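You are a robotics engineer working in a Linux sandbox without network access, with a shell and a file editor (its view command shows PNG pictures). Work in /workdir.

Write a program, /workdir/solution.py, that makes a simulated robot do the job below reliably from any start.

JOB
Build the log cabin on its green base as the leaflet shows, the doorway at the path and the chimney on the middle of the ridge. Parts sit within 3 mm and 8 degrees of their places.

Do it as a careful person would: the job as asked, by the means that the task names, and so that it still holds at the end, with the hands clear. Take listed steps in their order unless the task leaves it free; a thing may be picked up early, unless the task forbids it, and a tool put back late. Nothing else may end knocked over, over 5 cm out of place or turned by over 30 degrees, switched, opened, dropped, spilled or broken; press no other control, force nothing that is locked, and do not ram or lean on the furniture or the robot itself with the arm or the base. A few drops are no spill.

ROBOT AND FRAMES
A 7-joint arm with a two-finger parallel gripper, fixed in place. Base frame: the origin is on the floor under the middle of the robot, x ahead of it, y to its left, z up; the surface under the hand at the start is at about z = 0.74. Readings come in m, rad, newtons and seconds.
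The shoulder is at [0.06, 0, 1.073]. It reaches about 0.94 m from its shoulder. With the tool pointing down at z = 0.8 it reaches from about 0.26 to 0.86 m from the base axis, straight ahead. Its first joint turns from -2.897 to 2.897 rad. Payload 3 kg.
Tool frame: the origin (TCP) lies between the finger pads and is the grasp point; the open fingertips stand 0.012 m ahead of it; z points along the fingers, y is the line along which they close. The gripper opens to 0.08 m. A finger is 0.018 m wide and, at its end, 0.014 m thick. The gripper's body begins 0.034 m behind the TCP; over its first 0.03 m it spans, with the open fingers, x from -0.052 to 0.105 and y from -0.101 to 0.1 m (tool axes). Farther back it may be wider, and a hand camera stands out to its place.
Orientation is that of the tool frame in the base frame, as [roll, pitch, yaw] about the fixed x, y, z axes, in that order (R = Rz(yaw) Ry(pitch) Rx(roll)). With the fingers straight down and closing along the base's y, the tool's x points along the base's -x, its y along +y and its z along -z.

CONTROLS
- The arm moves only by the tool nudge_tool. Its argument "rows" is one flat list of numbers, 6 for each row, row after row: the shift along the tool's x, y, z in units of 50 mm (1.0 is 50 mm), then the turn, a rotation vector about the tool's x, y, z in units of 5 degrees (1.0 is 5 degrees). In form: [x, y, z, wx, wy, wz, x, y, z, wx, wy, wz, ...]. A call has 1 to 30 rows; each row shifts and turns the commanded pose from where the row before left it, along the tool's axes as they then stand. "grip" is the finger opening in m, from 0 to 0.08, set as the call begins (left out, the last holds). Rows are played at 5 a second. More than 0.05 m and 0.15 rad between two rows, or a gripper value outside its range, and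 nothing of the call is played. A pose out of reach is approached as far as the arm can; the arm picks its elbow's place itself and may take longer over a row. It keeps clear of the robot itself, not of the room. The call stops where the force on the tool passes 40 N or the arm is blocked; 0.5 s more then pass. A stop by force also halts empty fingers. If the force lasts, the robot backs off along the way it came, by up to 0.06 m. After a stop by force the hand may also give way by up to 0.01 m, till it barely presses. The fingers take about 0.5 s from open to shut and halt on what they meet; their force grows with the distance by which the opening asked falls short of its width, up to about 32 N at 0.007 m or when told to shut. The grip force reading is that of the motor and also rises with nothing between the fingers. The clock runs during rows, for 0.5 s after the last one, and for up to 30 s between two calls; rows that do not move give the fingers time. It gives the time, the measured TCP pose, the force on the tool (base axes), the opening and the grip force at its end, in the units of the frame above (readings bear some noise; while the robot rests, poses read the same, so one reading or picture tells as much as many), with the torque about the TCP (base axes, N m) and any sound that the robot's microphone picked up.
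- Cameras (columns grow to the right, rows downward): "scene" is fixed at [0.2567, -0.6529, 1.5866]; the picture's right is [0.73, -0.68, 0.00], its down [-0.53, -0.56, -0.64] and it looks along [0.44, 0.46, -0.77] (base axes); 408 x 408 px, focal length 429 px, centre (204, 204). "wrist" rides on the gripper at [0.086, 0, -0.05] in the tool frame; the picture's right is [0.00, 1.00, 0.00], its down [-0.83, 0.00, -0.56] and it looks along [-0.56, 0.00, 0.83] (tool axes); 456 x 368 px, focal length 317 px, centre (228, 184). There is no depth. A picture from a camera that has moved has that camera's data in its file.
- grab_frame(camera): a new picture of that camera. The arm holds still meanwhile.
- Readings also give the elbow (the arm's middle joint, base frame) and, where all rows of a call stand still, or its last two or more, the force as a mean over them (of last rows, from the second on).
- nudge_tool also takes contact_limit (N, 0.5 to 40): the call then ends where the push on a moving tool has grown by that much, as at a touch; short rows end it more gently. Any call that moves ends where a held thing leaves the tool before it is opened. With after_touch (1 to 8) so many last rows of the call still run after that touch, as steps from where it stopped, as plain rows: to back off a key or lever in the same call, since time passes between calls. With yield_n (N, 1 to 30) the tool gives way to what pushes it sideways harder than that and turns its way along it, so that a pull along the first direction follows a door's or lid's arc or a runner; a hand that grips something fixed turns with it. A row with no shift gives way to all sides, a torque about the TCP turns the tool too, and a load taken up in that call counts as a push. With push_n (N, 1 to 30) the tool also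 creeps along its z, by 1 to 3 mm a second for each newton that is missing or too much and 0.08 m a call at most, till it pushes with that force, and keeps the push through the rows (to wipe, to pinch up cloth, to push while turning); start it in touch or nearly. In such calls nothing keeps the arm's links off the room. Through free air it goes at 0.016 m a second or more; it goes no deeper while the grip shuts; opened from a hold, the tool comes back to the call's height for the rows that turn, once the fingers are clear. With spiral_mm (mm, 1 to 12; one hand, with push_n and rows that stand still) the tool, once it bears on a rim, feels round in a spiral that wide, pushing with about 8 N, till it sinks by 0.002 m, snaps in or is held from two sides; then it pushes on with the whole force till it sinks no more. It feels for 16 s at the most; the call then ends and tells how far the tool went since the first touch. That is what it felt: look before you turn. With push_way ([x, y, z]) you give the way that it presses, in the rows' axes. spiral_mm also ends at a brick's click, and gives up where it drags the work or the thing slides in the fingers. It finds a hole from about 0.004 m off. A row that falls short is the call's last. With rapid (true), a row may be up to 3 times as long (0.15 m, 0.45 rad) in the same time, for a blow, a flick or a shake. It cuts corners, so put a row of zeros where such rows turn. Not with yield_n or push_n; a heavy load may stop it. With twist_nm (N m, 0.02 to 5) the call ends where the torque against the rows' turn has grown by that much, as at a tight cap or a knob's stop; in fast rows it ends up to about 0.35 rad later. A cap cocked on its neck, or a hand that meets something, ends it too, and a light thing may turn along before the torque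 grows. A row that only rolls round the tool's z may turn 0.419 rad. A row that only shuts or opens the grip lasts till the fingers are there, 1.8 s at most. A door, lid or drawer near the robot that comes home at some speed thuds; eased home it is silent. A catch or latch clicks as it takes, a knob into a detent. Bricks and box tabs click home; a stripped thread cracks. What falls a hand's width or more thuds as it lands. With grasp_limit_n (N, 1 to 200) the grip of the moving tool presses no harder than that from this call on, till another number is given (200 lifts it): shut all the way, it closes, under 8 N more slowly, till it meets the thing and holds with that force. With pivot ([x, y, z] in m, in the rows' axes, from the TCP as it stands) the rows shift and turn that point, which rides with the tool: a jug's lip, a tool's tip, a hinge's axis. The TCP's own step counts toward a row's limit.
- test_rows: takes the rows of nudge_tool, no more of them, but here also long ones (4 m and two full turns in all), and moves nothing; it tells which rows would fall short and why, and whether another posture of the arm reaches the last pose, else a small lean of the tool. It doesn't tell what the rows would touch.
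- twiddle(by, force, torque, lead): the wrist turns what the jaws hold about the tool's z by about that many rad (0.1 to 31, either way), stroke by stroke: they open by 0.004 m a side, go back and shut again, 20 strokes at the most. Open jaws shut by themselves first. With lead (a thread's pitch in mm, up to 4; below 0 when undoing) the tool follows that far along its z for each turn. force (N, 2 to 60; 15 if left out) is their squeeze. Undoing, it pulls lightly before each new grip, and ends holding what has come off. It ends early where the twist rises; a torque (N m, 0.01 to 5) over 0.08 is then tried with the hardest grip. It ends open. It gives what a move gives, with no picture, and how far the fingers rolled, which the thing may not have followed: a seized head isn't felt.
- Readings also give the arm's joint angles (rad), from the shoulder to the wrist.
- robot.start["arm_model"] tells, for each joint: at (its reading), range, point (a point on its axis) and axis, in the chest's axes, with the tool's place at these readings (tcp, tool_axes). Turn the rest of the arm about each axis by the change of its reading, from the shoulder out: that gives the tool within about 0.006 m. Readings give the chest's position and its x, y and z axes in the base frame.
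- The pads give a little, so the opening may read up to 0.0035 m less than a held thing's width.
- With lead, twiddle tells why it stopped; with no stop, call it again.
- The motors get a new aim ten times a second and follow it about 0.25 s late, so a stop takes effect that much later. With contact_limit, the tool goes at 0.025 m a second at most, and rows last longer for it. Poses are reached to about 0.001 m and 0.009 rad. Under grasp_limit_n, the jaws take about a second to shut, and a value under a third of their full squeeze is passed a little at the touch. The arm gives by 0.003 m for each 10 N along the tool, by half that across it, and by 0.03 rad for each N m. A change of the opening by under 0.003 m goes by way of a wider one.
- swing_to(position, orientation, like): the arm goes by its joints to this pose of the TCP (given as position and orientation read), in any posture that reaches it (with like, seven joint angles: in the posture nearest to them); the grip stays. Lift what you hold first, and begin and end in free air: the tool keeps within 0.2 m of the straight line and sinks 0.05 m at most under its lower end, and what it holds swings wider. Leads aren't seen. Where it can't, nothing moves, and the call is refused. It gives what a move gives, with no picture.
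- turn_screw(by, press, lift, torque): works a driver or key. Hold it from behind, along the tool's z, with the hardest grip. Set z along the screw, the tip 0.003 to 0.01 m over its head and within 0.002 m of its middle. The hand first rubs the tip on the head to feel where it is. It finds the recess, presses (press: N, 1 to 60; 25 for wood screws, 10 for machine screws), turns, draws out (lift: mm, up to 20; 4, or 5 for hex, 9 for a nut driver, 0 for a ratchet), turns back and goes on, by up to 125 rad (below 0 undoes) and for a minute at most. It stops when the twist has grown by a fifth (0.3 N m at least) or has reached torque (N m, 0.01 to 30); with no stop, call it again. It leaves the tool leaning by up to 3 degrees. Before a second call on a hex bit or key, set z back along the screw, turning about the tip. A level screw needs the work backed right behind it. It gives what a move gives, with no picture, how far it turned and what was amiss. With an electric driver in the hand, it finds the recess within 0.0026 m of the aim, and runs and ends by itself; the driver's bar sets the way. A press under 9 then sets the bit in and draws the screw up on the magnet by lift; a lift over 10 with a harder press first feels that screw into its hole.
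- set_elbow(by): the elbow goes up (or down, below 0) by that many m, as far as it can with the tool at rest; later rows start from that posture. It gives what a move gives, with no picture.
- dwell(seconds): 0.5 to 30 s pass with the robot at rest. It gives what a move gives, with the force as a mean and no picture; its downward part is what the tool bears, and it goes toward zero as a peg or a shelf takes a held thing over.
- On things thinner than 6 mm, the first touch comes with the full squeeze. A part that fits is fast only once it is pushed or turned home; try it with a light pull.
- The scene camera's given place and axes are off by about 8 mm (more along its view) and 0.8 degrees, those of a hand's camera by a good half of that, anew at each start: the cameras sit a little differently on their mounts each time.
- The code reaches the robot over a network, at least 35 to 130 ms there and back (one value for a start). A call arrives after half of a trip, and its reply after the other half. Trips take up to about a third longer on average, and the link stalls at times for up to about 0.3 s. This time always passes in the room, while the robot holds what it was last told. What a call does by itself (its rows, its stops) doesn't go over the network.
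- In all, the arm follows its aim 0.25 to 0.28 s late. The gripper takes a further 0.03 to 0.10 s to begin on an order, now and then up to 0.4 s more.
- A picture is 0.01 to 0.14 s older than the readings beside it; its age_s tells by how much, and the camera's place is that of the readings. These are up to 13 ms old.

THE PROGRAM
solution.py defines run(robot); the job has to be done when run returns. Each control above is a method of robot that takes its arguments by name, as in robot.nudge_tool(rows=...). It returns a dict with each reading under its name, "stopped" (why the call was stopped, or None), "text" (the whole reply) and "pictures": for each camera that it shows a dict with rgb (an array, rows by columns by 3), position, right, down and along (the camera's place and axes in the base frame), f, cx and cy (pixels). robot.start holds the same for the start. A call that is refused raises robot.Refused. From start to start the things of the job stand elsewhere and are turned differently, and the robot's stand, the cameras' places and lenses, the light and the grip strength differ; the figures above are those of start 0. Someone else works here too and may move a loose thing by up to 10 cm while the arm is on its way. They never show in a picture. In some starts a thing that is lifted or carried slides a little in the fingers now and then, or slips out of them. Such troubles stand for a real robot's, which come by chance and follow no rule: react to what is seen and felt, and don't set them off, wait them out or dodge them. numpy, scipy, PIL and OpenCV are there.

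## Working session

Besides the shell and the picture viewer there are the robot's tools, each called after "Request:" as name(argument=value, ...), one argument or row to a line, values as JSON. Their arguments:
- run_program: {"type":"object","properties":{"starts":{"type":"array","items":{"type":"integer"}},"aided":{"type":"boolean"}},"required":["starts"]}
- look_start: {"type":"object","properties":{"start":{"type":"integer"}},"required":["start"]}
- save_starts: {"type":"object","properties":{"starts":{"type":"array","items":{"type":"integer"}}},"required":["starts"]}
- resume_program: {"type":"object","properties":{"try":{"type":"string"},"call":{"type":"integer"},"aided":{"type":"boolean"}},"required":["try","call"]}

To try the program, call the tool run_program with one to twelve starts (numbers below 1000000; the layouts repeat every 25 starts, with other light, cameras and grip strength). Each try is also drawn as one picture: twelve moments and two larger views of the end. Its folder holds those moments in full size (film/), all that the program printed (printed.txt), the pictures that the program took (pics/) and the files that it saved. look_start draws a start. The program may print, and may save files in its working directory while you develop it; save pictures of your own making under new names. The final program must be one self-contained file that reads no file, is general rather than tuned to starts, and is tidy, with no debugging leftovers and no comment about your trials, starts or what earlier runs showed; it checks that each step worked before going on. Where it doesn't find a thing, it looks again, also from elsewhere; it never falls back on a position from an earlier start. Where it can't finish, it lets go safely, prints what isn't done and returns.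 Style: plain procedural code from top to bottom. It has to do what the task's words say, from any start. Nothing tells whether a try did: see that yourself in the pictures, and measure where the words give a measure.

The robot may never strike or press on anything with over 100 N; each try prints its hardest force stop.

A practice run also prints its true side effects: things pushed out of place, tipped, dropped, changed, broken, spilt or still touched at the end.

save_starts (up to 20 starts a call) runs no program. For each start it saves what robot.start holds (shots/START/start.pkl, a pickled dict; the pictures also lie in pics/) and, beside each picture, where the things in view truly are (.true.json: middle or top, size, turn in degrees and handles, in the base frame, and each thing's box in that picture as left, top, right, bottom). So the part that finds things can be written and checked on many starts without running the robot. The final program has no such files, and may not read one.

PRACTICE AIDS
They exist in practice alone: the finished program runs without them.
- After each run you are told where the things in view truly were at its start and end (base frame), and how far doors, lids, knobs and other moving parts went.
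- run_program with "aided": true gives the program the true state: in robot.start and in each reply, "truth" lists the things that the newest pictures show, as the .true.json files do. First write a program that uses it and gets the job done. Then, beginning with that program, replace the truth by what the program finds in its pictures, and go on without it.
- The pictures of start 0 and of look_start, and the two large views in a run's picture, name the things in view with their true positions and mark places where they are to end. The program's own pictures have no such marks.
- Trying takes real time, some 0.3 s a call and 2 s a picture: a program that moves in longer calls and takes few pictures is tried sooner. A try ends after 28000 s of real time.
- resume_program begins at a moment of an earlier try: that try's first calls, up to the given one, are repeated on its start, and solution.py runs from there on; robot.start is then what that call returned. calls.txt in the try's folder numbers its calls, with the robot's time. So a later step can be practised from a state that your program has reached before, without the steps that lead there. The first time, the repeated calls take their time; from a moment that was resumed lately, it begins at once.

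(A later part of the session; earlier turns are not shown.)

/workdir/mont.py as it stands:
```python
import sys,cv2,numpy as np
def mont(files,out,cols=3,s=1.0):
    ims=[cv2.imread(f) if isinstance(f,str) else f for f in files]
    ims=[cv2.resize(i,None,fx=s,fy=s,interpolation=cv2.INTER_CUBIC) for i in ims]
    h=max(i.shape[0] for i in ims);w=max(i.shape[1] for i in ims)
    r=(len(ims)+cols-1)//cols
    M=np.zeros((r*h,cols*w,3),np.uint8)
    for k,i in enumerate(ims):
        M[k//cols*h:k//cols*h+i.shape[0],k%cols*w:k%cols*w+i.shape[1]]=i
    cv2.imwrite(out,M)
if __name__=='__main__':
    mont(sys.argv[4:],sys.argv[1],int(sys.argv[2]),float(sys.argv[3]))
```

View /workdir/tmp/a.png

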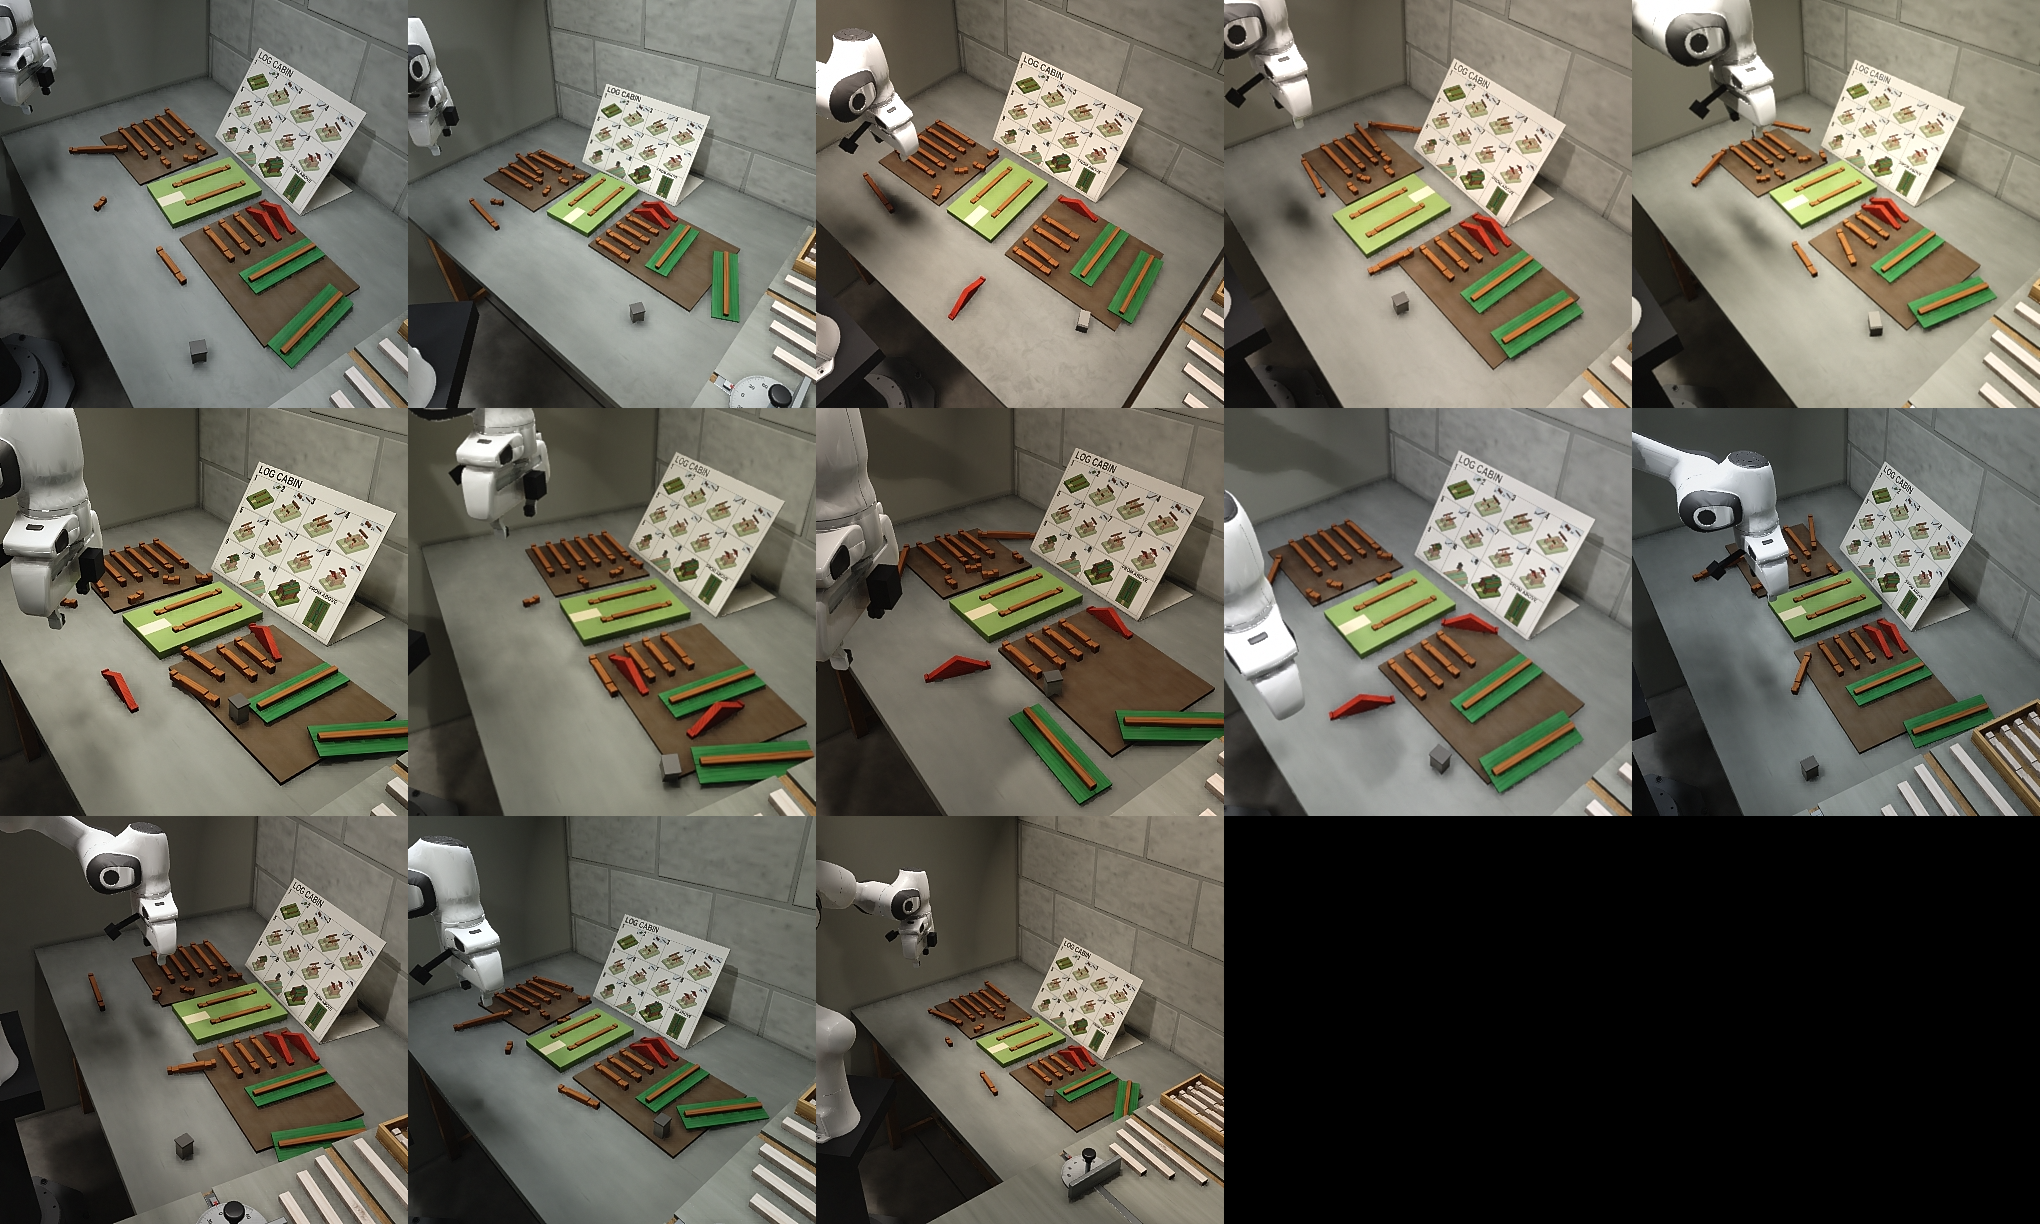

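```bash
cd /workdir; python3 - <<'E'
import json,collections,pickle,numpy as np
for s in range(25):
    t=json.load(open(f'shots/{s}/pics/000_scene.true.json'))
    for x in t['things']:
        r=np.hypot(*x['centre'][:2])
        if x['tilt']>6 or r>0.85: print(s,x['name'],x['centre'],x['yaw'],x['tilt'],x['foot_top_z'],round(r,3),[k for k in x if k not in('name','centre','size','yaw','tilt','foot_top_z','box')])
E
```

```text
0 side wall log [0.858, 0.253, 0.755] 35.0 4 [0.74, 0.77] 0.895 []
0 cabin gable [0.843, -0.334, 0.767] 0.0 5 [0.74, 0.793] 0.907 []
2 door log [0.458, 0.142, 0.747] -59.0 90 [0.74, 0.754] 0.48 []
2 cabin gable [0.789, -0.183, 0.759] -98.0 52 [0.74, 0.778] 0.81 []
4 door log [0.473, 0.064, 0.755] -12.0 17 [0.74, 0.771] 0.477 []
5 door log [0.636, 0.082, 0.755] 124.0 18 [0.74, 0.771] 0.641 []
6 end wall log [0.518, -0.234, 0.757] -11.0 7 [0.74, 0.773] 0.568 []
7 side wall log [0.478, 0.237, 0.758] 118.0 10 [0.74, 0.775] 0.534 []
8 end wall log [0.475, -0.298, 0.757] -143.0 9 [0.74, 0.775] 0.561 []
8 door log [0.757, 0.085, 0.755] 18.0 18 [0.74, 0.771] 0.762 []
10 side wall log [0.367, 0.81, 0.759] -45.0 0 [0.749, 0.768] 0.889 []
10 door log [0.479, 0.707, 0.759] 172.0 0 [0.749, 0.768] 0.854 []
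11 side wall log [0.82, 0.323, 0.747] -88.0 90 [0.74, 0.754] 0.881 []
11 door log [0.532, 0.217, 0.755] 159.0 18 [0.74, 0.771] 0.575 []
12 side wall log [0.46, 0.722, 0.759] -45.0 0 [0.749, 0.768] 0.856 []
12 cabin gable [0.789, 0.325, 0.77] -45.0 0 [0.749, 0.792] 0.853 []
13 side wall log [0.3, 0.814, 0.759] -45.0 0 [0.749, 0.768] 0.868 []
13 side wall log [0.344, 0.829, 0.759] 138.0 0 [0.749, 0.768] 0.898 []
15 side wall log [0.796, 0.303, 0.755] -45.0 5 [0.74, 0.77] 0.852 []
15 end wall log [0.471, -0.158, 0.757] 171.0 7 [0.74, 0.774] 0.497 []
16 side wall log [0.837, 0.404, 0.747] -63.0 90 [0.74, 0.754] 0.929 []
17 side wall log [0.406, 0.778, 0.759] -47.0 0 [0.749, 0.768] 0.878 []
18 side wall log [0.434, 0.751, 0.759] -46.0 0 [0.749, 0.768] 0.867 []
19 side wall log [0.238, 0.562, 0.756] 100.0 7 [0.74, 0.773] 0.61 []
19 side wall log [0.487, 0.781, 0.755] 13.0 4 [0.74, 0.771] 0.92 []
20 door log [0.716, 0.082, 0.747] -2.0 90 [0.74, 0.754] 0.721 []
21 side wall log [0.804, 0.34, 0.759] -112.0 0 [0.749, 0.768] 0.873 []
21 end wall log [0.519, -0.188, 0.756] 47.0 9 [0.74, 0.773] 0.552 []
21 door log [0.772, 0.139, 0.756] 102.0 18 [0.74, 0.771] 0.784 []
21 roof panel [0.754, -0.469, 0.756] -5.0 16 [0.736, 0.776] 0.888 []
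23 end wall log [0.5, -0.326, 0.75] 105.0 180 [0.74, 0.759] 0.597 []
24 side wall log [0.224, 0.594, 0.756] 149.0 14 [0.739, 0.773] 0.635 []
24 side wall log [0.378, 0.818, 0.759] -47.0 0 [0.749, 0.768] 0.901 []
```

```bash
cd /workdir; python3 - <<'E'
import pickle,numpy as np
d=pickle.load(open('shots/0/start.pkl','rb'));p=d['pictures']['scene']
def ray(u,v): return p['along']+p['right']*(u-p['cx'])/p['f']+p['down']*(v-p['cy'])/p['f']
B=[]
for u,v in [(160,132),(266,209)]:
    r=ray(u,v);B.append(p['position']+r*(0.74-p['position'][2])/r[2]);print(B[-1])
for (u,v),b in zip([(196,32),(322,100)],B):
    r=ray(u,v);print(p['position']+r*(b[1]-p['position'][1])/r[1])
E
cat > lib0.py <<'E'
import numpy as np, cv2, pickle, time
from scipy.spatial.transform import Rotation as Rot
DOWN=np.diag([-1.,1,-1])
S={}
def pose(r): return np.array(r['position'],float),Rot.from_euler('xyz',r['orientation']).as_matrix()
def rows_to(p0,R0,p1,R1,step=0.04,ang=0.13):
    rv=Rot.from_matrix(R0.T@R1).as_rotvec()
    n=max(1,int(np.ceil(max(np.linalg.norm(p1-p0)/step,np.linalg.norm(rv)/ang))))
    rows=[];R=R0
    for i in range(n):
        rows.append(list(R.T@(p1-p0)/n/0.05)+list(np.degrees(rv/n)/5))
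        R=R@Rot.from_rotvec(rv/n).as_matrix()
    return rows
def move(robot,p,R,step=0.04,**kw):
    p0,R0=pose(S['r'])
    rows=rows_to(p0,R0,np.array(p,float),R,step)
    for i in range(0,len(rows),30):
        S['r']=robot.nudge_tool(rows=[float(x) for r in rows[i:i+30] for x in r],**kw)
    return S['r']
def Rz(a): return Rot.from_euler('z',a,degrees=True).as_matrix()
def Ry(a): return Rot.from_euler('y',a,degrees=True).as_matrix()
def Rx(a): return Rot.from_euler('x',a,degrees=True).as_matrix()
CAM=np.array([0.086,0,-0.05]);ALONG=np.array([-0.56,0,0.83])
def lookat(robot,t,dist,R):
    c=np.array(t)-R@ALONG*dist
    return move(robot,c-R@CAM,R)
def shot(robot,name,cam='wrist'):
    r=robot.grab_frame(camera=cam)
    pickle.dump((S['r'],r),open(name+'.pkl','wb'))
    return r
E
cat lib0.py > solution.py; cat >> solution.py <<'E'
def run(robot):
    S['r']=robot.start
    t=time.time()
    r=move(robot,[0.6,-0.04,1.05],DOWN)
    print(r['text'],r.keys(),r['pictures'].keys(),time.time()-t)
    r=shot(robot,'a0');print(r['text'],r.keys(),time.time()-t); print(r.get('truth'))
    print({k:v for k,v in r['pictures']['wrist'].items() if k!='rgb'})
    R=Ry(-25)@DOWN
    r=lookat(robot,[0.92,-0.036,0.86],0.36,R);print(r['text'])
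    shot(robot,'a1')
    k=2
    for y in (0.1,-0.036,-0.17):
        for x,z in ((0.95,0.91),(0.895,0.82)):
            r=lookat(robot,[x,y,z],0.19,R);print(r['text'])
            shot(robot,'a%d'%k);k+=1
    move(robot,[0.6,-0.04,1.05],DOWN)
E
```

```text
[0.83167005 0.15045753 0.74      ]
[ 0.84001815 -0.26200099  0.74      ]
[0.98222465 0.15045753 0.9985921 ]
[ 0.98202272 -0.26200099  1.00315368]
```

```bash
cd /workdir; sed -i 's/\[0.92,-0.036,0.86\]/[0.905,-0.055,0.86]/; s/(0.1,-0.036,-0.17)/(0.075,-0.055,-0.185)/; s/((0.95,0.91),(0.895,0.82))/((0.945,0.935),(0.915,0.88),(0.875,0.81))/; s/,0.19,R/,0.17,R/' solution.py
```

```text
(no output)
```

Request:
run_program(
  starts=[0],
  aided=true,
)

```text
start 0: the program ran to its end; ended at 21 s after 23 calls; force stops 0; side effects: none; picture: runs/004_start0/film.png
truly, at the start (base frame, m): cabin base middle [0.694, -0.036, 0.757], turned -92.0 degrees; side wall log middle [0.648, 0.264, 0.759], turned -91.0 degrees; side wall log middle [0.693, 0.264, 0.759], turned -91.0 degrees; side wall log middle [0.738, 0.263, 0.759], turned -91.0 degrees; side wall log middle [0.858, 0.253, 0.755], turned 35.0 degrees; end wall log middle [0.5, -0.203, 0.75], turned 102.0 degrees; door log middle [0.619, 0.124, 0.759], turned 0.0 degrees; end wall log middle [0.602, -0.229, 0.759], turned -90.0 degrees; door log middle [0.699, 0.12, 0.759], turned -91.0 degrees; end wall log middle [0.647, -0.229, 0.759], turned -90.0 degrees; door log middle [0.753, 0.129, 0.759], turned 56.0 degrees; end wall log middle [0.692, -0.229, 0.759], turned -90.0 degrees; cabin gable middle [0.737, -0.229, 0.77], turned -90.0 degrees; roof panel middle [0.601, -0.373, 0.76], turned 174.0 degrees; cabin gable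 middle [0.843, -0.334, 0.767], turned 0.0 degrees; roof panel middle [0.646, -0.476, 0.76], turned -6.0 degrees
truly, at the end (base frame, m): cabin base middle [0.694, -0.036, 0.757], turned -92.0 degrees; side wall log middle [0.533, 0.307, 0.758], turned -108.0 degrees; side wall log middle [0.603, 0.265, 0.759], turned -91.0 degrees; side wall log middle [0.648, 0.264, 0.759], turned -91.0 degrees; side wall log middle [0.693, 0.264, 0.759], turned -91.0 degrees; side wall log middle [0.738, 0.263, 0.759], turned -91.0 degrees; side wall log middle [0.858, 0.253, 0.755], turned 35.0 degrees; door log middle [0.566, 0.156, 0.759], turned 115.0 degrees; end wall log middle [0.5, -0.203, 0.75], turned 102.0 degrees; door log middle [0.619, 0.124, 0.759], turned 0.0 degrees; end wall log middle [0.602, -0.229, 0.759], turned -90.0 degrees; door log middle [0.699, 0.12, 0.759], turned -91.0 degrees; end wall log middle [0.647, -0.229, 0.759], turned -90.0 degrees; door log middle [0.753, 0.129, 0.759], turned 56.0 degrees; end wall log middle [0.692, -0.229, 0.759], turned -90.0 degrees; cabin gable middle [0.737, -0.229, 0.77], turned -90.0 degrees
th: 0.0799
grip_force: 0.0
joint angles: [0.126, 0.852, -0.316, 1.098, 0.354, 0.81, -0.223]
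elbow: [0.3497, 0.0094, 1.2219]
joints allow a turn about the tool's z of: [2.443, -3.665]
chest position: [-0.0001, -0.0, 1.0731]
chest axes: [[1.0, 0.0, 0.0], [0.0, 1.0, 0.0], [0.0, 0.0, 1.0]]
clock: 11.8
position: [0.8676, -0.0541, 0.9582]
orientation: [-3.135, 0.443, 3.14]
wrist_force: [-0.2, 0.1, 0.2]
ft_torque: [-0.03, 0.01, -0.02]
gripper_width: 0.0799
grip_force: 0.1
joint angles: [0.161, 0.771, -0.297, 1.395, 0.375, 0.579, -0.278]
elbow: [0.3358, 0.0227, 1.2463]
joints allow a turn about the tool's z of: [2.618, -3.84]
chest position: [-0.0001, -0.0, 1.0731]
chest axes: [[1.0, 0.0, 0.0], [0.0, 1.0, 0.0], [0.0, 0.0, 1.0]]
clock: 12.9
position: [0.8288, -0.0562, 0.89]
orientation: [3.142, 0.438, -3.138]
wrist_force: [-0.3, 0.4, -0.5]
ft_torque: [-0.02, 0.01, 0.0]
gripper_width: 0.0799
grip_force: 0.1
joint angles: [0.155, 0.757, -0.251, 1.599, 0.459, 0.393, -0.386]
elbow: [0.3348, 0.0215, 1.2462]
joints allow a turn about the tool's z of: [2.793, -4.014]
chest position: [-0.0001, -0.0, 1.0731]
chest axes: [[1.0, 0.0, 0.0], [0.0, 1.0, 0.0], [0.0, 0.0, 1.0]]
clock: 15.3
position: [0.9007, -0.1835, 1.0132]
orientation: [3.136, 0.438, -3.141]
wrist_force: [0.0, 0.6, -0.5]
ft_torque: [0.0, -0.04, 0.02]
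gripper_width: 0.0799
grip_force: 0.0
joint angles: [-0.091, 0.953, -0.267, 0.909, 0.398, 0.892, -0.393]
elbow: [0.3595, -0.0497, 1.1907]
joints allow a turn about the tool's z of: [2.618, -3.491]
chest position: [-0.0001, -0.0, 1.0731]
chest axes: [[1.0, 0.0, 0.0], [0.0, 1.0, 0.0], [0.0, 0.0, 1.0]]
clock: 17.2
position: [0.8672, -0.1857, 0.9578]
orientation: [-3.14, 0.431, 3.136]
wrist_force: [-0.6, 0.7, 0.6]
ft_torque: [0.01, 0.0, 0.01]
gripper_width: 0.0799
grip_force: 0.0
joint angles: [-0.063, 0.846, -0.251, 1.241, 0.424, 0.679, -0.466]
elbow: [0.3498, -0.0389, 1.2242]
joints allow a turn about the tool's z of: [2.793, -3.665]
chest position: [-0.0001, -0.0, 1.0731]
chest axes: [[1.0, 0.0, 0.0], [0.0, 1.0, 0.0], [0.0, 0.0, 1.0]]
clock: 18.5
position: [0.8259, -0.1858, 0.8872]
orientation: [3.138, 0.44, -3.14]
wrist_force: [0.1, 0.5, 1.5]
ft_torque: [0.0, -0.04, 0.05]
gripper_width: 0.0799
grip_force: 0.0
joint angles: [-0.066, 0.81, -0.209, 1.491, 0.532, 0.469, -0.613]
elbow: [0.3423, -0.0361, 1.2309]
joints allow a turn about the tool's z of: [2.967, -3.84]
chest position: [-0.0001, -0.0, 1.0731]
chest axes: [[1.0, 0.0, 0.0], [0.0, 1.0, 0.0], [0.0, 0.0, 1.0]]
```

```bash
cd /workdir; ls -R runs/004_start0 | head -70; head -40 runs/004_start0/printed.txt | cut -c1-600; cat runs/004_start0/calls.txt | cut -c1-200 | head -8; python3 - <<'E'
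import pickle,cv2,glob
from mont import mont
import os
d=os.path.dirname(glob.glob('runs/004_start0/**/a0.pkl',recursive=True)[0])
L=lambda k:pickle.load(open(f'{d}/a{k}.pkl','rb'))[1]['pictures']['wrist']['rgb'][::-1,::-1,::-1].copy()
mont([L(k) for k in (2,5,8,3,6,9,4,7,10)],'tmp/a.png',3,1.5)
E
```

```text
runs/004_start0:
a0.pkl
a1.pkl
a10.pkl
a2.pkl
a3.pkl
a4.pkl
a5.pkl
a6.pkl
a7.pkl
a8.pkl
a9.pkl
calls.txt
film
film.png
pics
printed.txt
solution.py

runs/004_start0/film:
00_0s.png
01_0s.png
02_6s.png
03_6s.png
04_6s.png
05_12s.png
06_12s.png
07_17s.png
08_17s.png
09_17s.png
10_21s.png
11_21s.png

runs/004_start0/pics:
000_scene.json
000_scene.png
000_wrist.json
000_wrist.png
002_wrist.json
002_wrist.png
004_wrist.json
004_wrist.png
007_wrist.json
007_wrist.png
009_wrist.json
009_wrist.png
011_wrist.json
011_wrist.png
013_wrist.json
013_wrist.png
016_wrist.json
016_wrist.png
018_wrist.json
018_wrist.png
020_wrist.json
020_wrist.png
023_wrist.json
023_wrist.png
025_wrist.json
025_wrist.png
clock: 2.6
position: [0.5992, -0.0377, 1.0483]
orientation: [-3.14, -0.003, -3.142]
wrist_force: [0.5, 0.0, 0.2]
ft_torque: [0.04, -0.02, 0.0]
gripper_width: 0.0799
grip_force: 0.1
joint angles: [0.387, 0.003, -0.457, 2.126, 0.0, 1.016, -0.07]
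elbow: [0.1415, -0.0042, 1.3906]
joints allow a turn about the tool's z of: [2.094, -3.491]
chest position: [-0.0002, -0.0, 1.0731]
chest axes: [[1.0, 0.0001, 0.0001], [-0.0001, 1.0, 0.0], [-0.0001, 0.0, 1.0]] dict_keys(['stopped', 'text', 'clock', 'position', 'orientation', 'wrist_force', 'ft_torque', 'gripper_width', 'grip_force', 'joint angles', 'elbow', "joints allow a turn about the tool's z of", 'chest position', 'chest axes', 'truth', 'pictures']) dict_keys([]) 0.7900488376617432
taken dict_keys(['stopped', 'text', 'taken', 'truth', 'pictures']) 1.223759412765503
[{'name': 'cabin base', 'centre': [0.694, -0.036, 0.757], 'size': [0.17, 0.27, 0.034], 'yaw': -92.0, 'tilt': 0, 'foot_top_z': [0.74, 0.774]}, {'name': 'side wall log', 'centre': [0.603, 0.265, 0.759], 'size': [0.18, 0.014, 0.019], 'yaw': -91.0, 'tilt': 0, 'foot_top_z': [0.749, 0.768]}, {'name': 'side wall log', 'centre': [0.648, 0.264, 0.759], 'size': [0.18, 0.014, 0.019], 'yaw': -91.0, 'tilt': 0, 'foot_top_z': [0.749, 0.768]}, {'name': 'side wall log', 'centre': [0.693, 0.264, 0.759], 'size': [0.18, 0.014, 0.019], 'yaw': -91.0, 'tilt': 0, 'foot_top_z': [0.749, 0.768]}, {'name': 'side wall log
{'position': array([ 0.5132, -0.0376,  1.0989]), 'right': array([-0.0017,  1.    , -0.0022]), 'down': array([0.8279, 0.0027, 0.5608]), 'along': array([ 5.608e-01, -8.000e-04, -8.279e-01]), 'f': 317.0, 'cx': 228.0, 'cy': 184.0, 'age_s': 0.042}
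clock: 4.1
position: [0.697, -0.0562, 1.0377]
orientation: [-3.142, 0.436, -3.14]
wrist_force: [-0.6, 0.0, -0.2]
ft_torque: [0.02, 0.01, 0.01]
gripper_width: 0.0799
grip_force: 0.0
joint angles: [0.333, 0.157, -0.426, 2.128, 0.225, 0.445, -0.258]
elbow: [0.1886, 0.0086, 1.3721]
joints allow a turn about the tool's z of: [2.793, -3.491]
chest position: [-0.0002, -0.0, 1.0731]
chest axes: [[1.0, 0.0, 0.0001], [0.0, 1.0, 0.0], [-0.0001, 0.0, 1.0]]
clock: 6.3
position: [0.8957, 0.0723, 1.0152]
orientation: [-3.14, 0.436, -3.14]
wrist_force: [0.1, 1.3, -0.6]
ft_torque: [0.0, 0.0, -0.03]
gripper_width: 0.0799
grip_force: 0.0
joint angles: [0.323, 0.838, -0.361, 1.141, 0.3, 0.775, -0.038]
elbow: [0.3424, 0.0592, 1.2275]
joints allow a turn about the tool's z of: [2.269, -4.014]
chest position: [0.0, -0.0, 1.0731]
chest axes: [[1.0, 0.0001, 0.0], [-0.0001, 1.0, 0.0], [0.0, 0.0, 1.0]]
clock: 7.4
1 2.6 s nudge_tool
2 2.7 s grab_frame
3 4.1 s nudge_tool
4 4.2 s grab_frame
5 6.3 s nudge_tool
6 6.4 s grab_frame
7 7.4 s nudge_tool
8 7.5 s grab_frame
```

View /workdir/tmp/a.png

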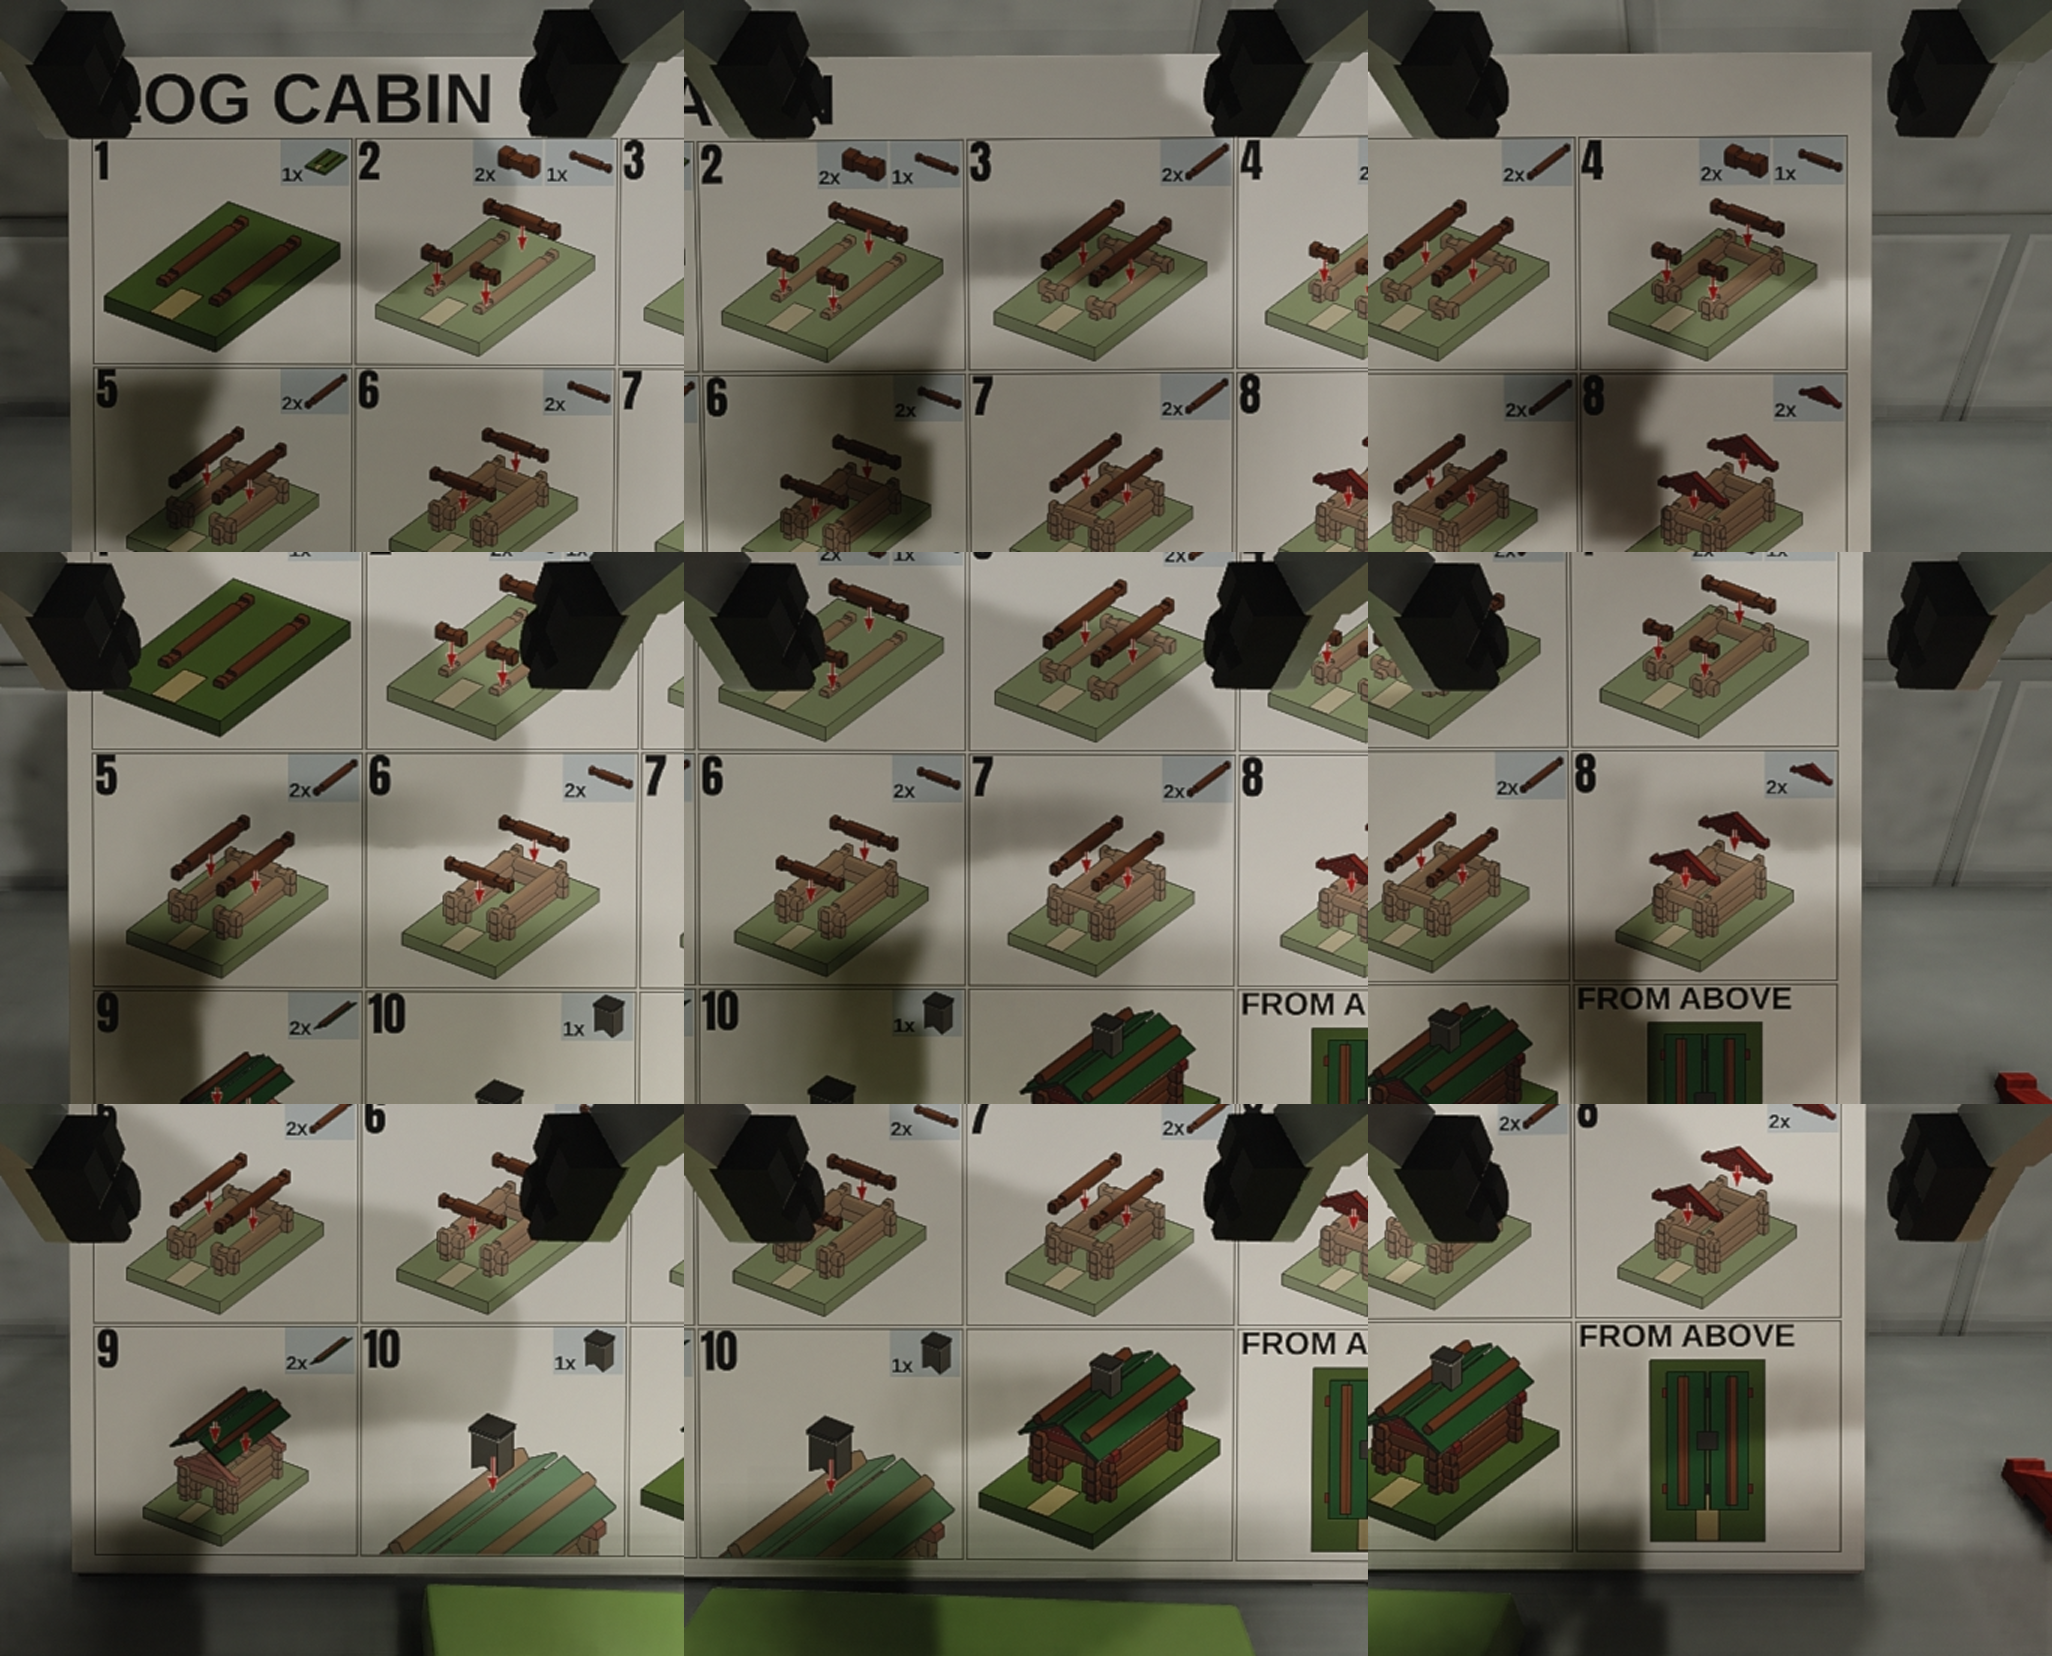

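```bash
cd /workdir; cat >> lib0.py <<'E'
def cmove(robot,p,R,step=0.04,**kw):
    p0,R0=S.get('cmd') or pose(S['r'])
    rows=rows_to(p0,R0,np.array(p,float),R,step)
    for i in range(0,len(rows),30):
        S['r']=robot.nudge_tool(rows=[float(x) for r in rows[i:i+30] for x in r],**kw)
    S['cmd']=(np.array(p,float),R)
    return S['r']
def err(p,R):
    p0,R0=pose(S['r'])
    return np.round((p0-p)*1000,1),np.round(np.degrees(Rot.from_matrix(R0@R.T).as_rotvec()),2),S['r']['stopped'],S['r']['wrist_force']
E
cat lib0.py > solution.py; cat >> solution.py <<'E'
def run(robot):
    S['r']=robot.start
    for p,R in [([0.6,-0.04,0.95],DOWN),([0.6,0.1,0.9],Rz(40)@DOWN),([0.65,-0.1,0.9],Rz(-60)@DOWN),([0.65,-0.1,0.87],Rz(-60)@DOWN),([0.65,-0.1,0.86],Rz(-60)@DOWN),([0.651,-0.1,0.86],Rz(-60)@DOWN),([0.652,-0.1,0.86],Rz(-60)@DOWN),([0.651,-0.1,0.86],Rz(-60)@DOWN),([0.6,-0.04,0.95],DOWN)]:
        cmove(robot,p,R);print('cmd',*err(p,R))
        S['r']=robot.nudge_tool(rows=[0]*6);print('   z',*err(p,R))
        S['r']=robot.dwell(seconds=1);print('   d',*err(p,R))
    for p,R in [([0.6,0.1,0.9],Rz(40)@DOWN),([0.65,-0.1,0.9],Rz(-60)@DOWN)]:
        for i in range(5):
            move(robot,p,R);print('meas',*err(p,R))
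    print(robot.test_rows(rows=[0,0,-1,0,0,0,-8,0,0,0,0,0]))
    print(robot.test_rows(rows=[0,0,-1,0,0,0,0,0,0,0,0,50]))
    print(robot.test_rows(rows=[0,0,-1,0,0,0]))
E
```

```text
(no output)
```

Request:
run_program(
  starts=[0],
)

```text
start 0: the program ran to its end; ended at 48 s after 40 calls; force stops 0; side effects: none; picture: runs/005_start0/film.png
truly, at the start (base frame, m): cabin base middle [0.694, -0.036, 0.757], turned -92.0 degrees; side wall log middle [0.648, 0.264, 0.759], turned -91.0 degrees; side wall log middle [0.693, 0.264, 0.759], turned -91.0 degrees; side wall log middle [0.738, 0.263, 0.759], turned -91.0 degrees; side wall log middle [0.858, 0.253, 0.755], turned 35.0 degrees; end wall log middle [0.5, -0.203, 0.75], turned 102.0 degrees; door log middle [0.619, 0.124, 0.759], turned 0.0 degrees; end wall log middle [0.602, -0.229, 0.759], turned -90.0 degrees; door log middle [0.699, 0.12, 0.759], turned -91.0 degrees; end wall log middle [0.647, -0.229, 0.759], turned -90.0 degrees; door log middle [0.753, 0.129, 0.759], turned 56.0 degrees; end wall log middle [0.692, -0.229, 0.759], turned -90.0 degrees; cabin gable middle [0.737, -0.229, 0.77], turned -90.0 degrees; roof panel middle [0.601, -0.373, 0.76], turned 174.0 degrees; cabin gable middle [0.843, -0.334, 0.767], turned 0.0 degrees; roof panel middle [0.646, -0.476, 0.76], turned -6.0 degrees
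truly, at the end (base frame, m): cabin base middle [0.694, -0.036, 0.757], turned -92.0 degrees; side wall log middle [0.533, 0.307, 0.758], turned -108.0 degrees; side wall log middle [0.603, 0.265, 0.759], turned -91.0 degrees; side wall log middle [0.648, 0.264, 0.759], turned -91.0 degrees; side wall log middle [0.693, 0.264, 0.759], turned -91.0 degrees; door log middle [0.566, 0.156, 0.759], turned 115.0 degrees; end wall log middle [0.5, -0.203, 0.75], turned 102.0 degrees; door log middle [0.619, 0.124, 0.759], turned 0.0 degrees; end wall log middle [0.602, -0.229, 0.759], turned -90.0 degrees; door log middle [0.699, 0.12, 0.759], turned -91.0 degrees; end wall log middle [0.647, -0.229, 0.759], turned -90.0 degrees; end wall log middle [0.692, -0.229, 0.759], turned -90.0 degrees; cabin gable middle [0.737, -0.229, 0.77], turned -90.0 degrees; roof panel middle [0.601, -0.373, 0.76], turned 174.0 degrees; cabin gable middle [0.843, -0.334, 0.767], turned 0.0 degrees; roof panel middle [0.646, -0.476, 0.76], turned -6.0 degrees
.5, 0.0]
   z [ 0.5 -0.8 -0.4] [ 0.05 -0.08 -0.08] None [-0.5, 0.1, 0.4]
   d [ 0.5 -0.8 -0.4] [ 0.14 -0.02 -0.08] None [-0.4, -0.3, -0.4]
cmd [ 0.9 -0.5  1. ] [ 0.05 -0.08 -0.08] None [0.3, 0.1, -1.1]
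   z [ 0.7 -0.6  1. ] [ 0.05 -0.08 -0.08] None [-0.7, -0.1, -0.2]
   d [ 0.7 -0.6  1. ] [ 0.05 -0.08 -0.08] None [0.3, 0.2, -0.5]
cmd [-0.3 -0.6  1. ] [ 0.05 -0.08 -0.08] None [-0.9, 0.5, -0.1]
   z [-0.3 -0.6  1. ] [ 0.05 -0.08 -0.08] None [0.0, 0.0, 0.0]
   d [-0.3 -0.6  1. ] [ 0.05 -0.08 -0.08] None [-0.4, -0.6, 0.7]
cmd [ 0.3 -0.4  0.3] [ 0.14 -0.02 -0.08] None [-0.1, 0.3, 0.3]
   z [ 0.2 -0.3  0.3] [ 0.05 -0.08 -0.08] None [0.1, 0.4, 1.5]
   d [ 0.2 -0.3  0.3] [ 0.05 -0.08 -0.08] None [-0.4, -0.6, 0.4]
cmd [ 0.4 -1.2  0.2] [ 0.05 -0.08 -0.08] None [0.5, -0.4, 0.8]
   z [ 0.4 -1.1  0.3] [ 0.05 -0.08 -0.08] None [0.1, 0.3, -0.5]
   d [ 0.4 -1.1  0.2] [ 0.05 -0.08 -0.08] None [0.1, -0.2, 0.6]
cmd [-0.1 -0.8  1.6] [-0.09  0.11  0.32] None [0.5, 0.1, 0.2]
   z [-0.2 -0.6  1.5] [0.03 0.17 0.21] None [0.4, 0.1, -0.3]
   d [-0.2 -0.7  1.5] [0.03 0.17 0.21] None [0.3, 0.2, -0.8]
meas [ 1.4  0.9 -1.9] [-0.08 -0.22 -0.03] None [-0.6, 0.2, 0.9]
meas [-1.1  0.1  1.1] [ 0.03 -0.27 -0.2 ] None [0.6, 0.0, 0.6]
meas [-0.2 -0.2 -0.7] [0.01 0.31 0.2 ] None [-0.4, -0.4, 1.4]
meas [1.3 0.2 0.5] [-0.    0.15  0.2 ] None [-0.6, 0.4, 0.2]
meas [-0.5  0.1 -0.6] [ 0.01  0.31 -0.38] None [-0.5, 1.0, -0.1]
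meas [-0.1  0.2  1.3] [-0.05 -0.14 -0.19] None [-0.1, -0.3, 0.2]
meas [-0.3  0.3 -0.2] [-0.05 -0.14  0.09] None [0.1, 1.3, -0.7]
meas [ 0.3 -0.5  0.2] [-0.05 -0.14  0.09] None [0.6, 1.1, -0.1]
meas [ 0.3 -0.5  0.2] [-0.05 -0.14  0.09] None [0.4, 0.1, 0.2]
meas [-0.4  0.   0.2] [0.3  0.28 0.09] None [0.3, 0.2, -0.3]
{'stopped': None, 'text': 'would fall short: row 2 (row 2: the arm is stretched; short by 0.125 m and 0.0 rad; no clear posture reaches the last pose from here)', 'would fall short': 'row 2 (row 2: the arm is stretched; short by 0.125 m and 0.0 rad; no clear posture reaches the last pose from here)', 'pictures': {}}
{'stopped': None, 'text': 'would fall short: row 2 (row 2: joint 7 at its end (1 is at the shoulder); short by 0.001 m and 2.409 rad; another posture of the arm reaches the last pose)', 'would fall short': 'row 2 (row 2: joint 7 at its end (1 is at the shoulder); short by 0.001 m and 2.409 rad; another posture of the arm reaches the last pose)', 'pictures': {}}
{'stopped': None, 'text': 'every row is in reach', 'every row is in reach': '', 'pictures': {}}
```

```bash
cd /workdir; head -22 $(ls -d runs/*|tail -1)/printed.txt
```

```text
cmd [1.2 3.3 0.5] [-0.09  0.11 -0.09] None [0.0, -0.2, 0.6]
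   z [1.1 3.4 0.3] [ 0.03 -0.   -0.02] None [-0.5, 0.3, 0.5]
   d [1.1 3.3 0.3] [ 0.03 -0.   -0.02] None [-0.4, 0.1, -0.5]
cmd [ 0.6 -0.6  1.8] [-0.06  0.1   0.03] None [0.0, 0.0, 0.1]
   z [ 0.5 -0.5  1.9] [ 0.07  0.06 -0.09] None [-1.3, 0.2, 0.1]
   d [ 0.5 -0.5  1.8] [ 0.07  0.06 -0.09] None [0.1, 0.2, 0.5]
cmd [ 0.6 -1.5 -1.6] [ 0.14 -0.02 -0.31] None [0.7, -0.3, 0.0]
   z [ 0.4 -1.4 -2. ] [ 0.05 -0.08 -0.08] None [-0.6, -0.1, 0.4]
   d [ 0.4 -1.4 -2. ] [ 0.05 -0.08 -0.08] None [0.7, 0.0, -0.4]
cmd [ 0.6 -0.8 -0.6] [ 0.14 -0.02 -0.08] None [-0.1, -0.5, 0.0]
   z [ 0.5 -0.8 -0.4] [ 0.05 -0.08 -0.08] None [-0.5, 0.1, 0.4]
   d [ 0.5 -0.8 -0.4] [ 0.14 -0.02 -0.08] None [-0.4, -0.3, -0.4]
cmd [ 0.9 -0.5  1. ] [ 0.05 -0.08 -0.08] None [0.3, 0.1, -1.1]
   z [ 0.7 -0.6  1. ] [ 0.05 -0.08 -0.08] None [-0.7, -0.1, -0.2]
   d [ 0.7 -0.6  1. ] [ 0.05 -0.08 -0.08] None [0.3, 0.2, -0.5]
cmd [-0.3 -0.6  1. ] [ 0.05 -0.08 -0.08] None [-0.9, 0.5, -0.1]
   z [-0.3 -0.6  1. ] [ 0.05 -0.08 -0.08] None [0.0, 0.0, 0.0]
   d [-0.3 -0.6  1. ] [ 0.05 -0.08 -0.08] None [-0.4, -0.6, 0.7]
cmd [ 0.3 -0.4  0.3] [ 0.14 -0.02 -0.08] None [-0.1, 0.3, 0.3]
   z [ 0.2 -0.3  0.3] [ 0.05 -0.08 -0.08] None [0.1, 0.4, 1.5]
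   d [ 0.2 -0.3  0.3] [ 0.05 -0.08 -0.08] None [-0.4, -0.6, 0.4]
cmd [ 0.4 -1.2  0.2] [ 0.05 -0.08 -0.08] None [0.5, -0.4, 0.8]
```

```bash
cd /workdir; python3 - <<'E'
import pickle,numpy as np,json
def bp(s,c,u,v,z):
    p=pickle.load(open(f'shots/{s}/start.pkl','rb'))['pictures'][c]
    r=p['along']+p['right']*(u-p['cx'])/p['f']+p['down']*(v-p['cy'])/p['f']
    return np.round(p['position']+r*(z-p['position'][2])/r[2],3)
print(bp(3,'wrist',162,135,0.76),bp(3,'wrist',265,130,0.75),bp(3,'wrist',213,146,0.75),bp(3,'wrist',315,113,0.75),bp(2,'scene',259,343,0.755),bp(2,'scene',128,287,0.745),bp(2,'scene',133,250,0.76),bp(2,'scene',121,316,0.76))
for s in (2,3):
  for x in json.load(open(f'shots/{s}/pics/000_scene.true.json'))['things']: print(s,x['name'],x['centre'],x['yaw'],x['tilt'])
E
```

```text
[ 0.468 -0.304  0.76 ] [ 0.466 -0.182  0.75 ] [ 0.487 -0.245  0.75 ] [ 0.445 -0.126  0.75 ] [ 0.48  -0.428  0.755] [ 0.349 -0.17   0.745] [ 0.4   -0.088  0.76 ] [ 0.3   -0.246  0.76 ]
2 cabin base [0.627, 0.016, 0.757] -88.0 0
2 side wall log [0.427, 0.357, 0.755] -176.0 3
2 side wall log [0.553, 0.315, 0.759] -93.0 0
2 side wall log [0.597, 0.313, 0.759] -93.0 0
2 side wall log [0.642, 0.311, 0.759] -93.0 0
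2 side wall log [0.687, 0.308, 0.759] -93.0 0
2 side wall log [0.732, 0.306, 0.759] -93.0 0
2 door log [0.458, 0.142, 0.747] -59.0 90
2 end wall log [0.508, -0.179, 0.759] -90.0 0
2 door log [0.57, 0.156, 0.759] -120.0 0
2 end wall log [0.553, -0.179, 0.759] -90.0 0
2 door log [0.66, 0.141, 0.759] 16.0 0
2 end wall log [0.603, -0.157, 0.759] 102.0 0
2 door log [0.716, 0.178, 0.759] 122.0 0
2 end wall log [0.643, -0.179, 0.759] -90.0 0
2 cabin gable [0.789, -0.183, 0.759] -98.0 52
3 cabin base [0.688, -0.037, 0.757] -84.0 0
3 side wall log [0.488, 0.258, 0.756] 174.0 4
3 side wall log [0.6, 0.275, 0.759] -92.0 0
3 side wall log [0.645, 0.274, 0.759] -92.0 0
3 side wall log [0.69, 0.273, 0.759] -92.0 0
3 side wall log [0.735, 0.272, 0.759] -92.0 0
3 side wall log [0.78, 0.27, 0.759] -92.0 0
3 door log [0.48, 0.146, 0.75] 78.0 0
3 end wall log [0.558, -0.229, 0.759] -90.0 0
3 door log [0.603, 0.119, 0.759] -141.0 0
3 end wall log [0.602, -0.25, 0.759] 96.0 0
3 door log [0.695, 0.129, 0.759] -92.0 0
3 end wall log [0.648, -0.229, 0.759] -90.0 0
3 door log [0.757, 0.127, 0.759] -92.0 0
3 end wall log [0.693, -0.229, 0.759] -90.0 0
3 cabin gable [0.466, -0.186, 0.762] -68.0 0
```

```bash
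cd /workdir; cat >> lib0.py <<'E'
def view(robot,name,t,yaw,pitch,dist):
    R=Rz(yaw)@Ry(-pitch)@DOWN
    p=np.array(t)-R@ALONG*dist-R@CAM
    p0,R0=S.get('cmd') or pose(S['r'])
    cmove(robot,[p0[0],p0[1],max(p0[2],0.9)],R0)
    y0=S.get('yaw',0)
    if abs(yaw-y0)>120: cmove(robot,[p[0],p[1],max(p[2],0.9)],Rz((y0+yaw)/2)@DOWN)
    S['yaw']=yaw
    cmove(robot,[p[0],p[1],max(p[2],0.9)],R)
    cmove(robot,p,R,step=0.02)
    S['r']=robot.dwell(seconds=0.5)
    print(name,np.round(p,3),*err(p,R)[:3])
    shot(robot,name)
E
cat lib0.py > solution.py; cat >> solution.py <<'E'
def run(robot):
    S['r']=robot.start
    if robot.start['position'][1]<0:
        g=[0.466,-0.186,0.76];d=[0.48,0.146,0.75];c=[0.468,-0.304,0.76];b=[0.70,-0.037,0.765];e=[0.558,-0.229,0.759]
        V=[('g',g,22,40,0.125),('g',g,22,0,0.15),('g',g,22,-25,0.17),('g',g,112,20,0.16),('g',[0.447,-0.139,0.755],22,35,0.075),('g',[0.447,-0.139,0.755],-30,25,0.08),
           ('c',c,0,35,0.09),('c',c,-30,35,0.09),('c',c,60,35,0.09),('c',c,100,35,0.09),('c',c,20,-20,0.15),
           ('e',e,0,25,0.125),('e',e,0,-20,0.15),
           ('d',d,-12,35,0.085),('d',d,30,35,0.085),('d',d,78,35,0.085),('d',d,-12,0,0.1),('d',d,-12,-20,0.13),
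           ('b',b,0,0,0.25),('b',b,90,0,0.25),('b',b,-90,0,0.25),('b',[0.62,-0.04,0.765],170,-10,0.25),('b',[0.64,-0.04,0.765],6,30,0.1),('b',[0.64,-0.08,0.765],80,20,0.1),('b',[0.64,-0.04,0.765],6,-10,0.13)]
    else:
        c=[0.48,-0.428,0.755];r=[0.349,-0.168,0.75];r1=[0.4,-0.088,0.75];r0=[0.3,-0.246,0.75];g=[0.789,-0.183,0.759];d=[0.458,0.142,0.747];s=[0.427,0.357,0.755]
        V=[('s',s,94,10,0.17),('s',[0.553,0.315,0.76],-3,0,0.17),('d',d,31,30,0.09),('d',d,-59,30,0.09),('g',g,-8,10,0.15),('g',g,60,10,0.17),
           ('r',r,-32,-10,0.2),('r',r0,58,35,0.085),('r',r0,20,25,0.1),('r',r0,100,25,0.1),('r',r,148,10,0.19),('r',r1,-32,20,0.11),('r',r1,-100,30,0.1),
           ('c',c,0,35,0.085),('c',c,-45,35,0.085),('c',c,-90,35,0.085),('c',c,-135,30,0.09),('c',c,0,-20,0.15)]
    for k,(n,t,y,p,dist) in enumerate(V):
        view(robot,'v%02d%s'%(k,n),t,y,p,dist)
E
```

```text
(no output)
```

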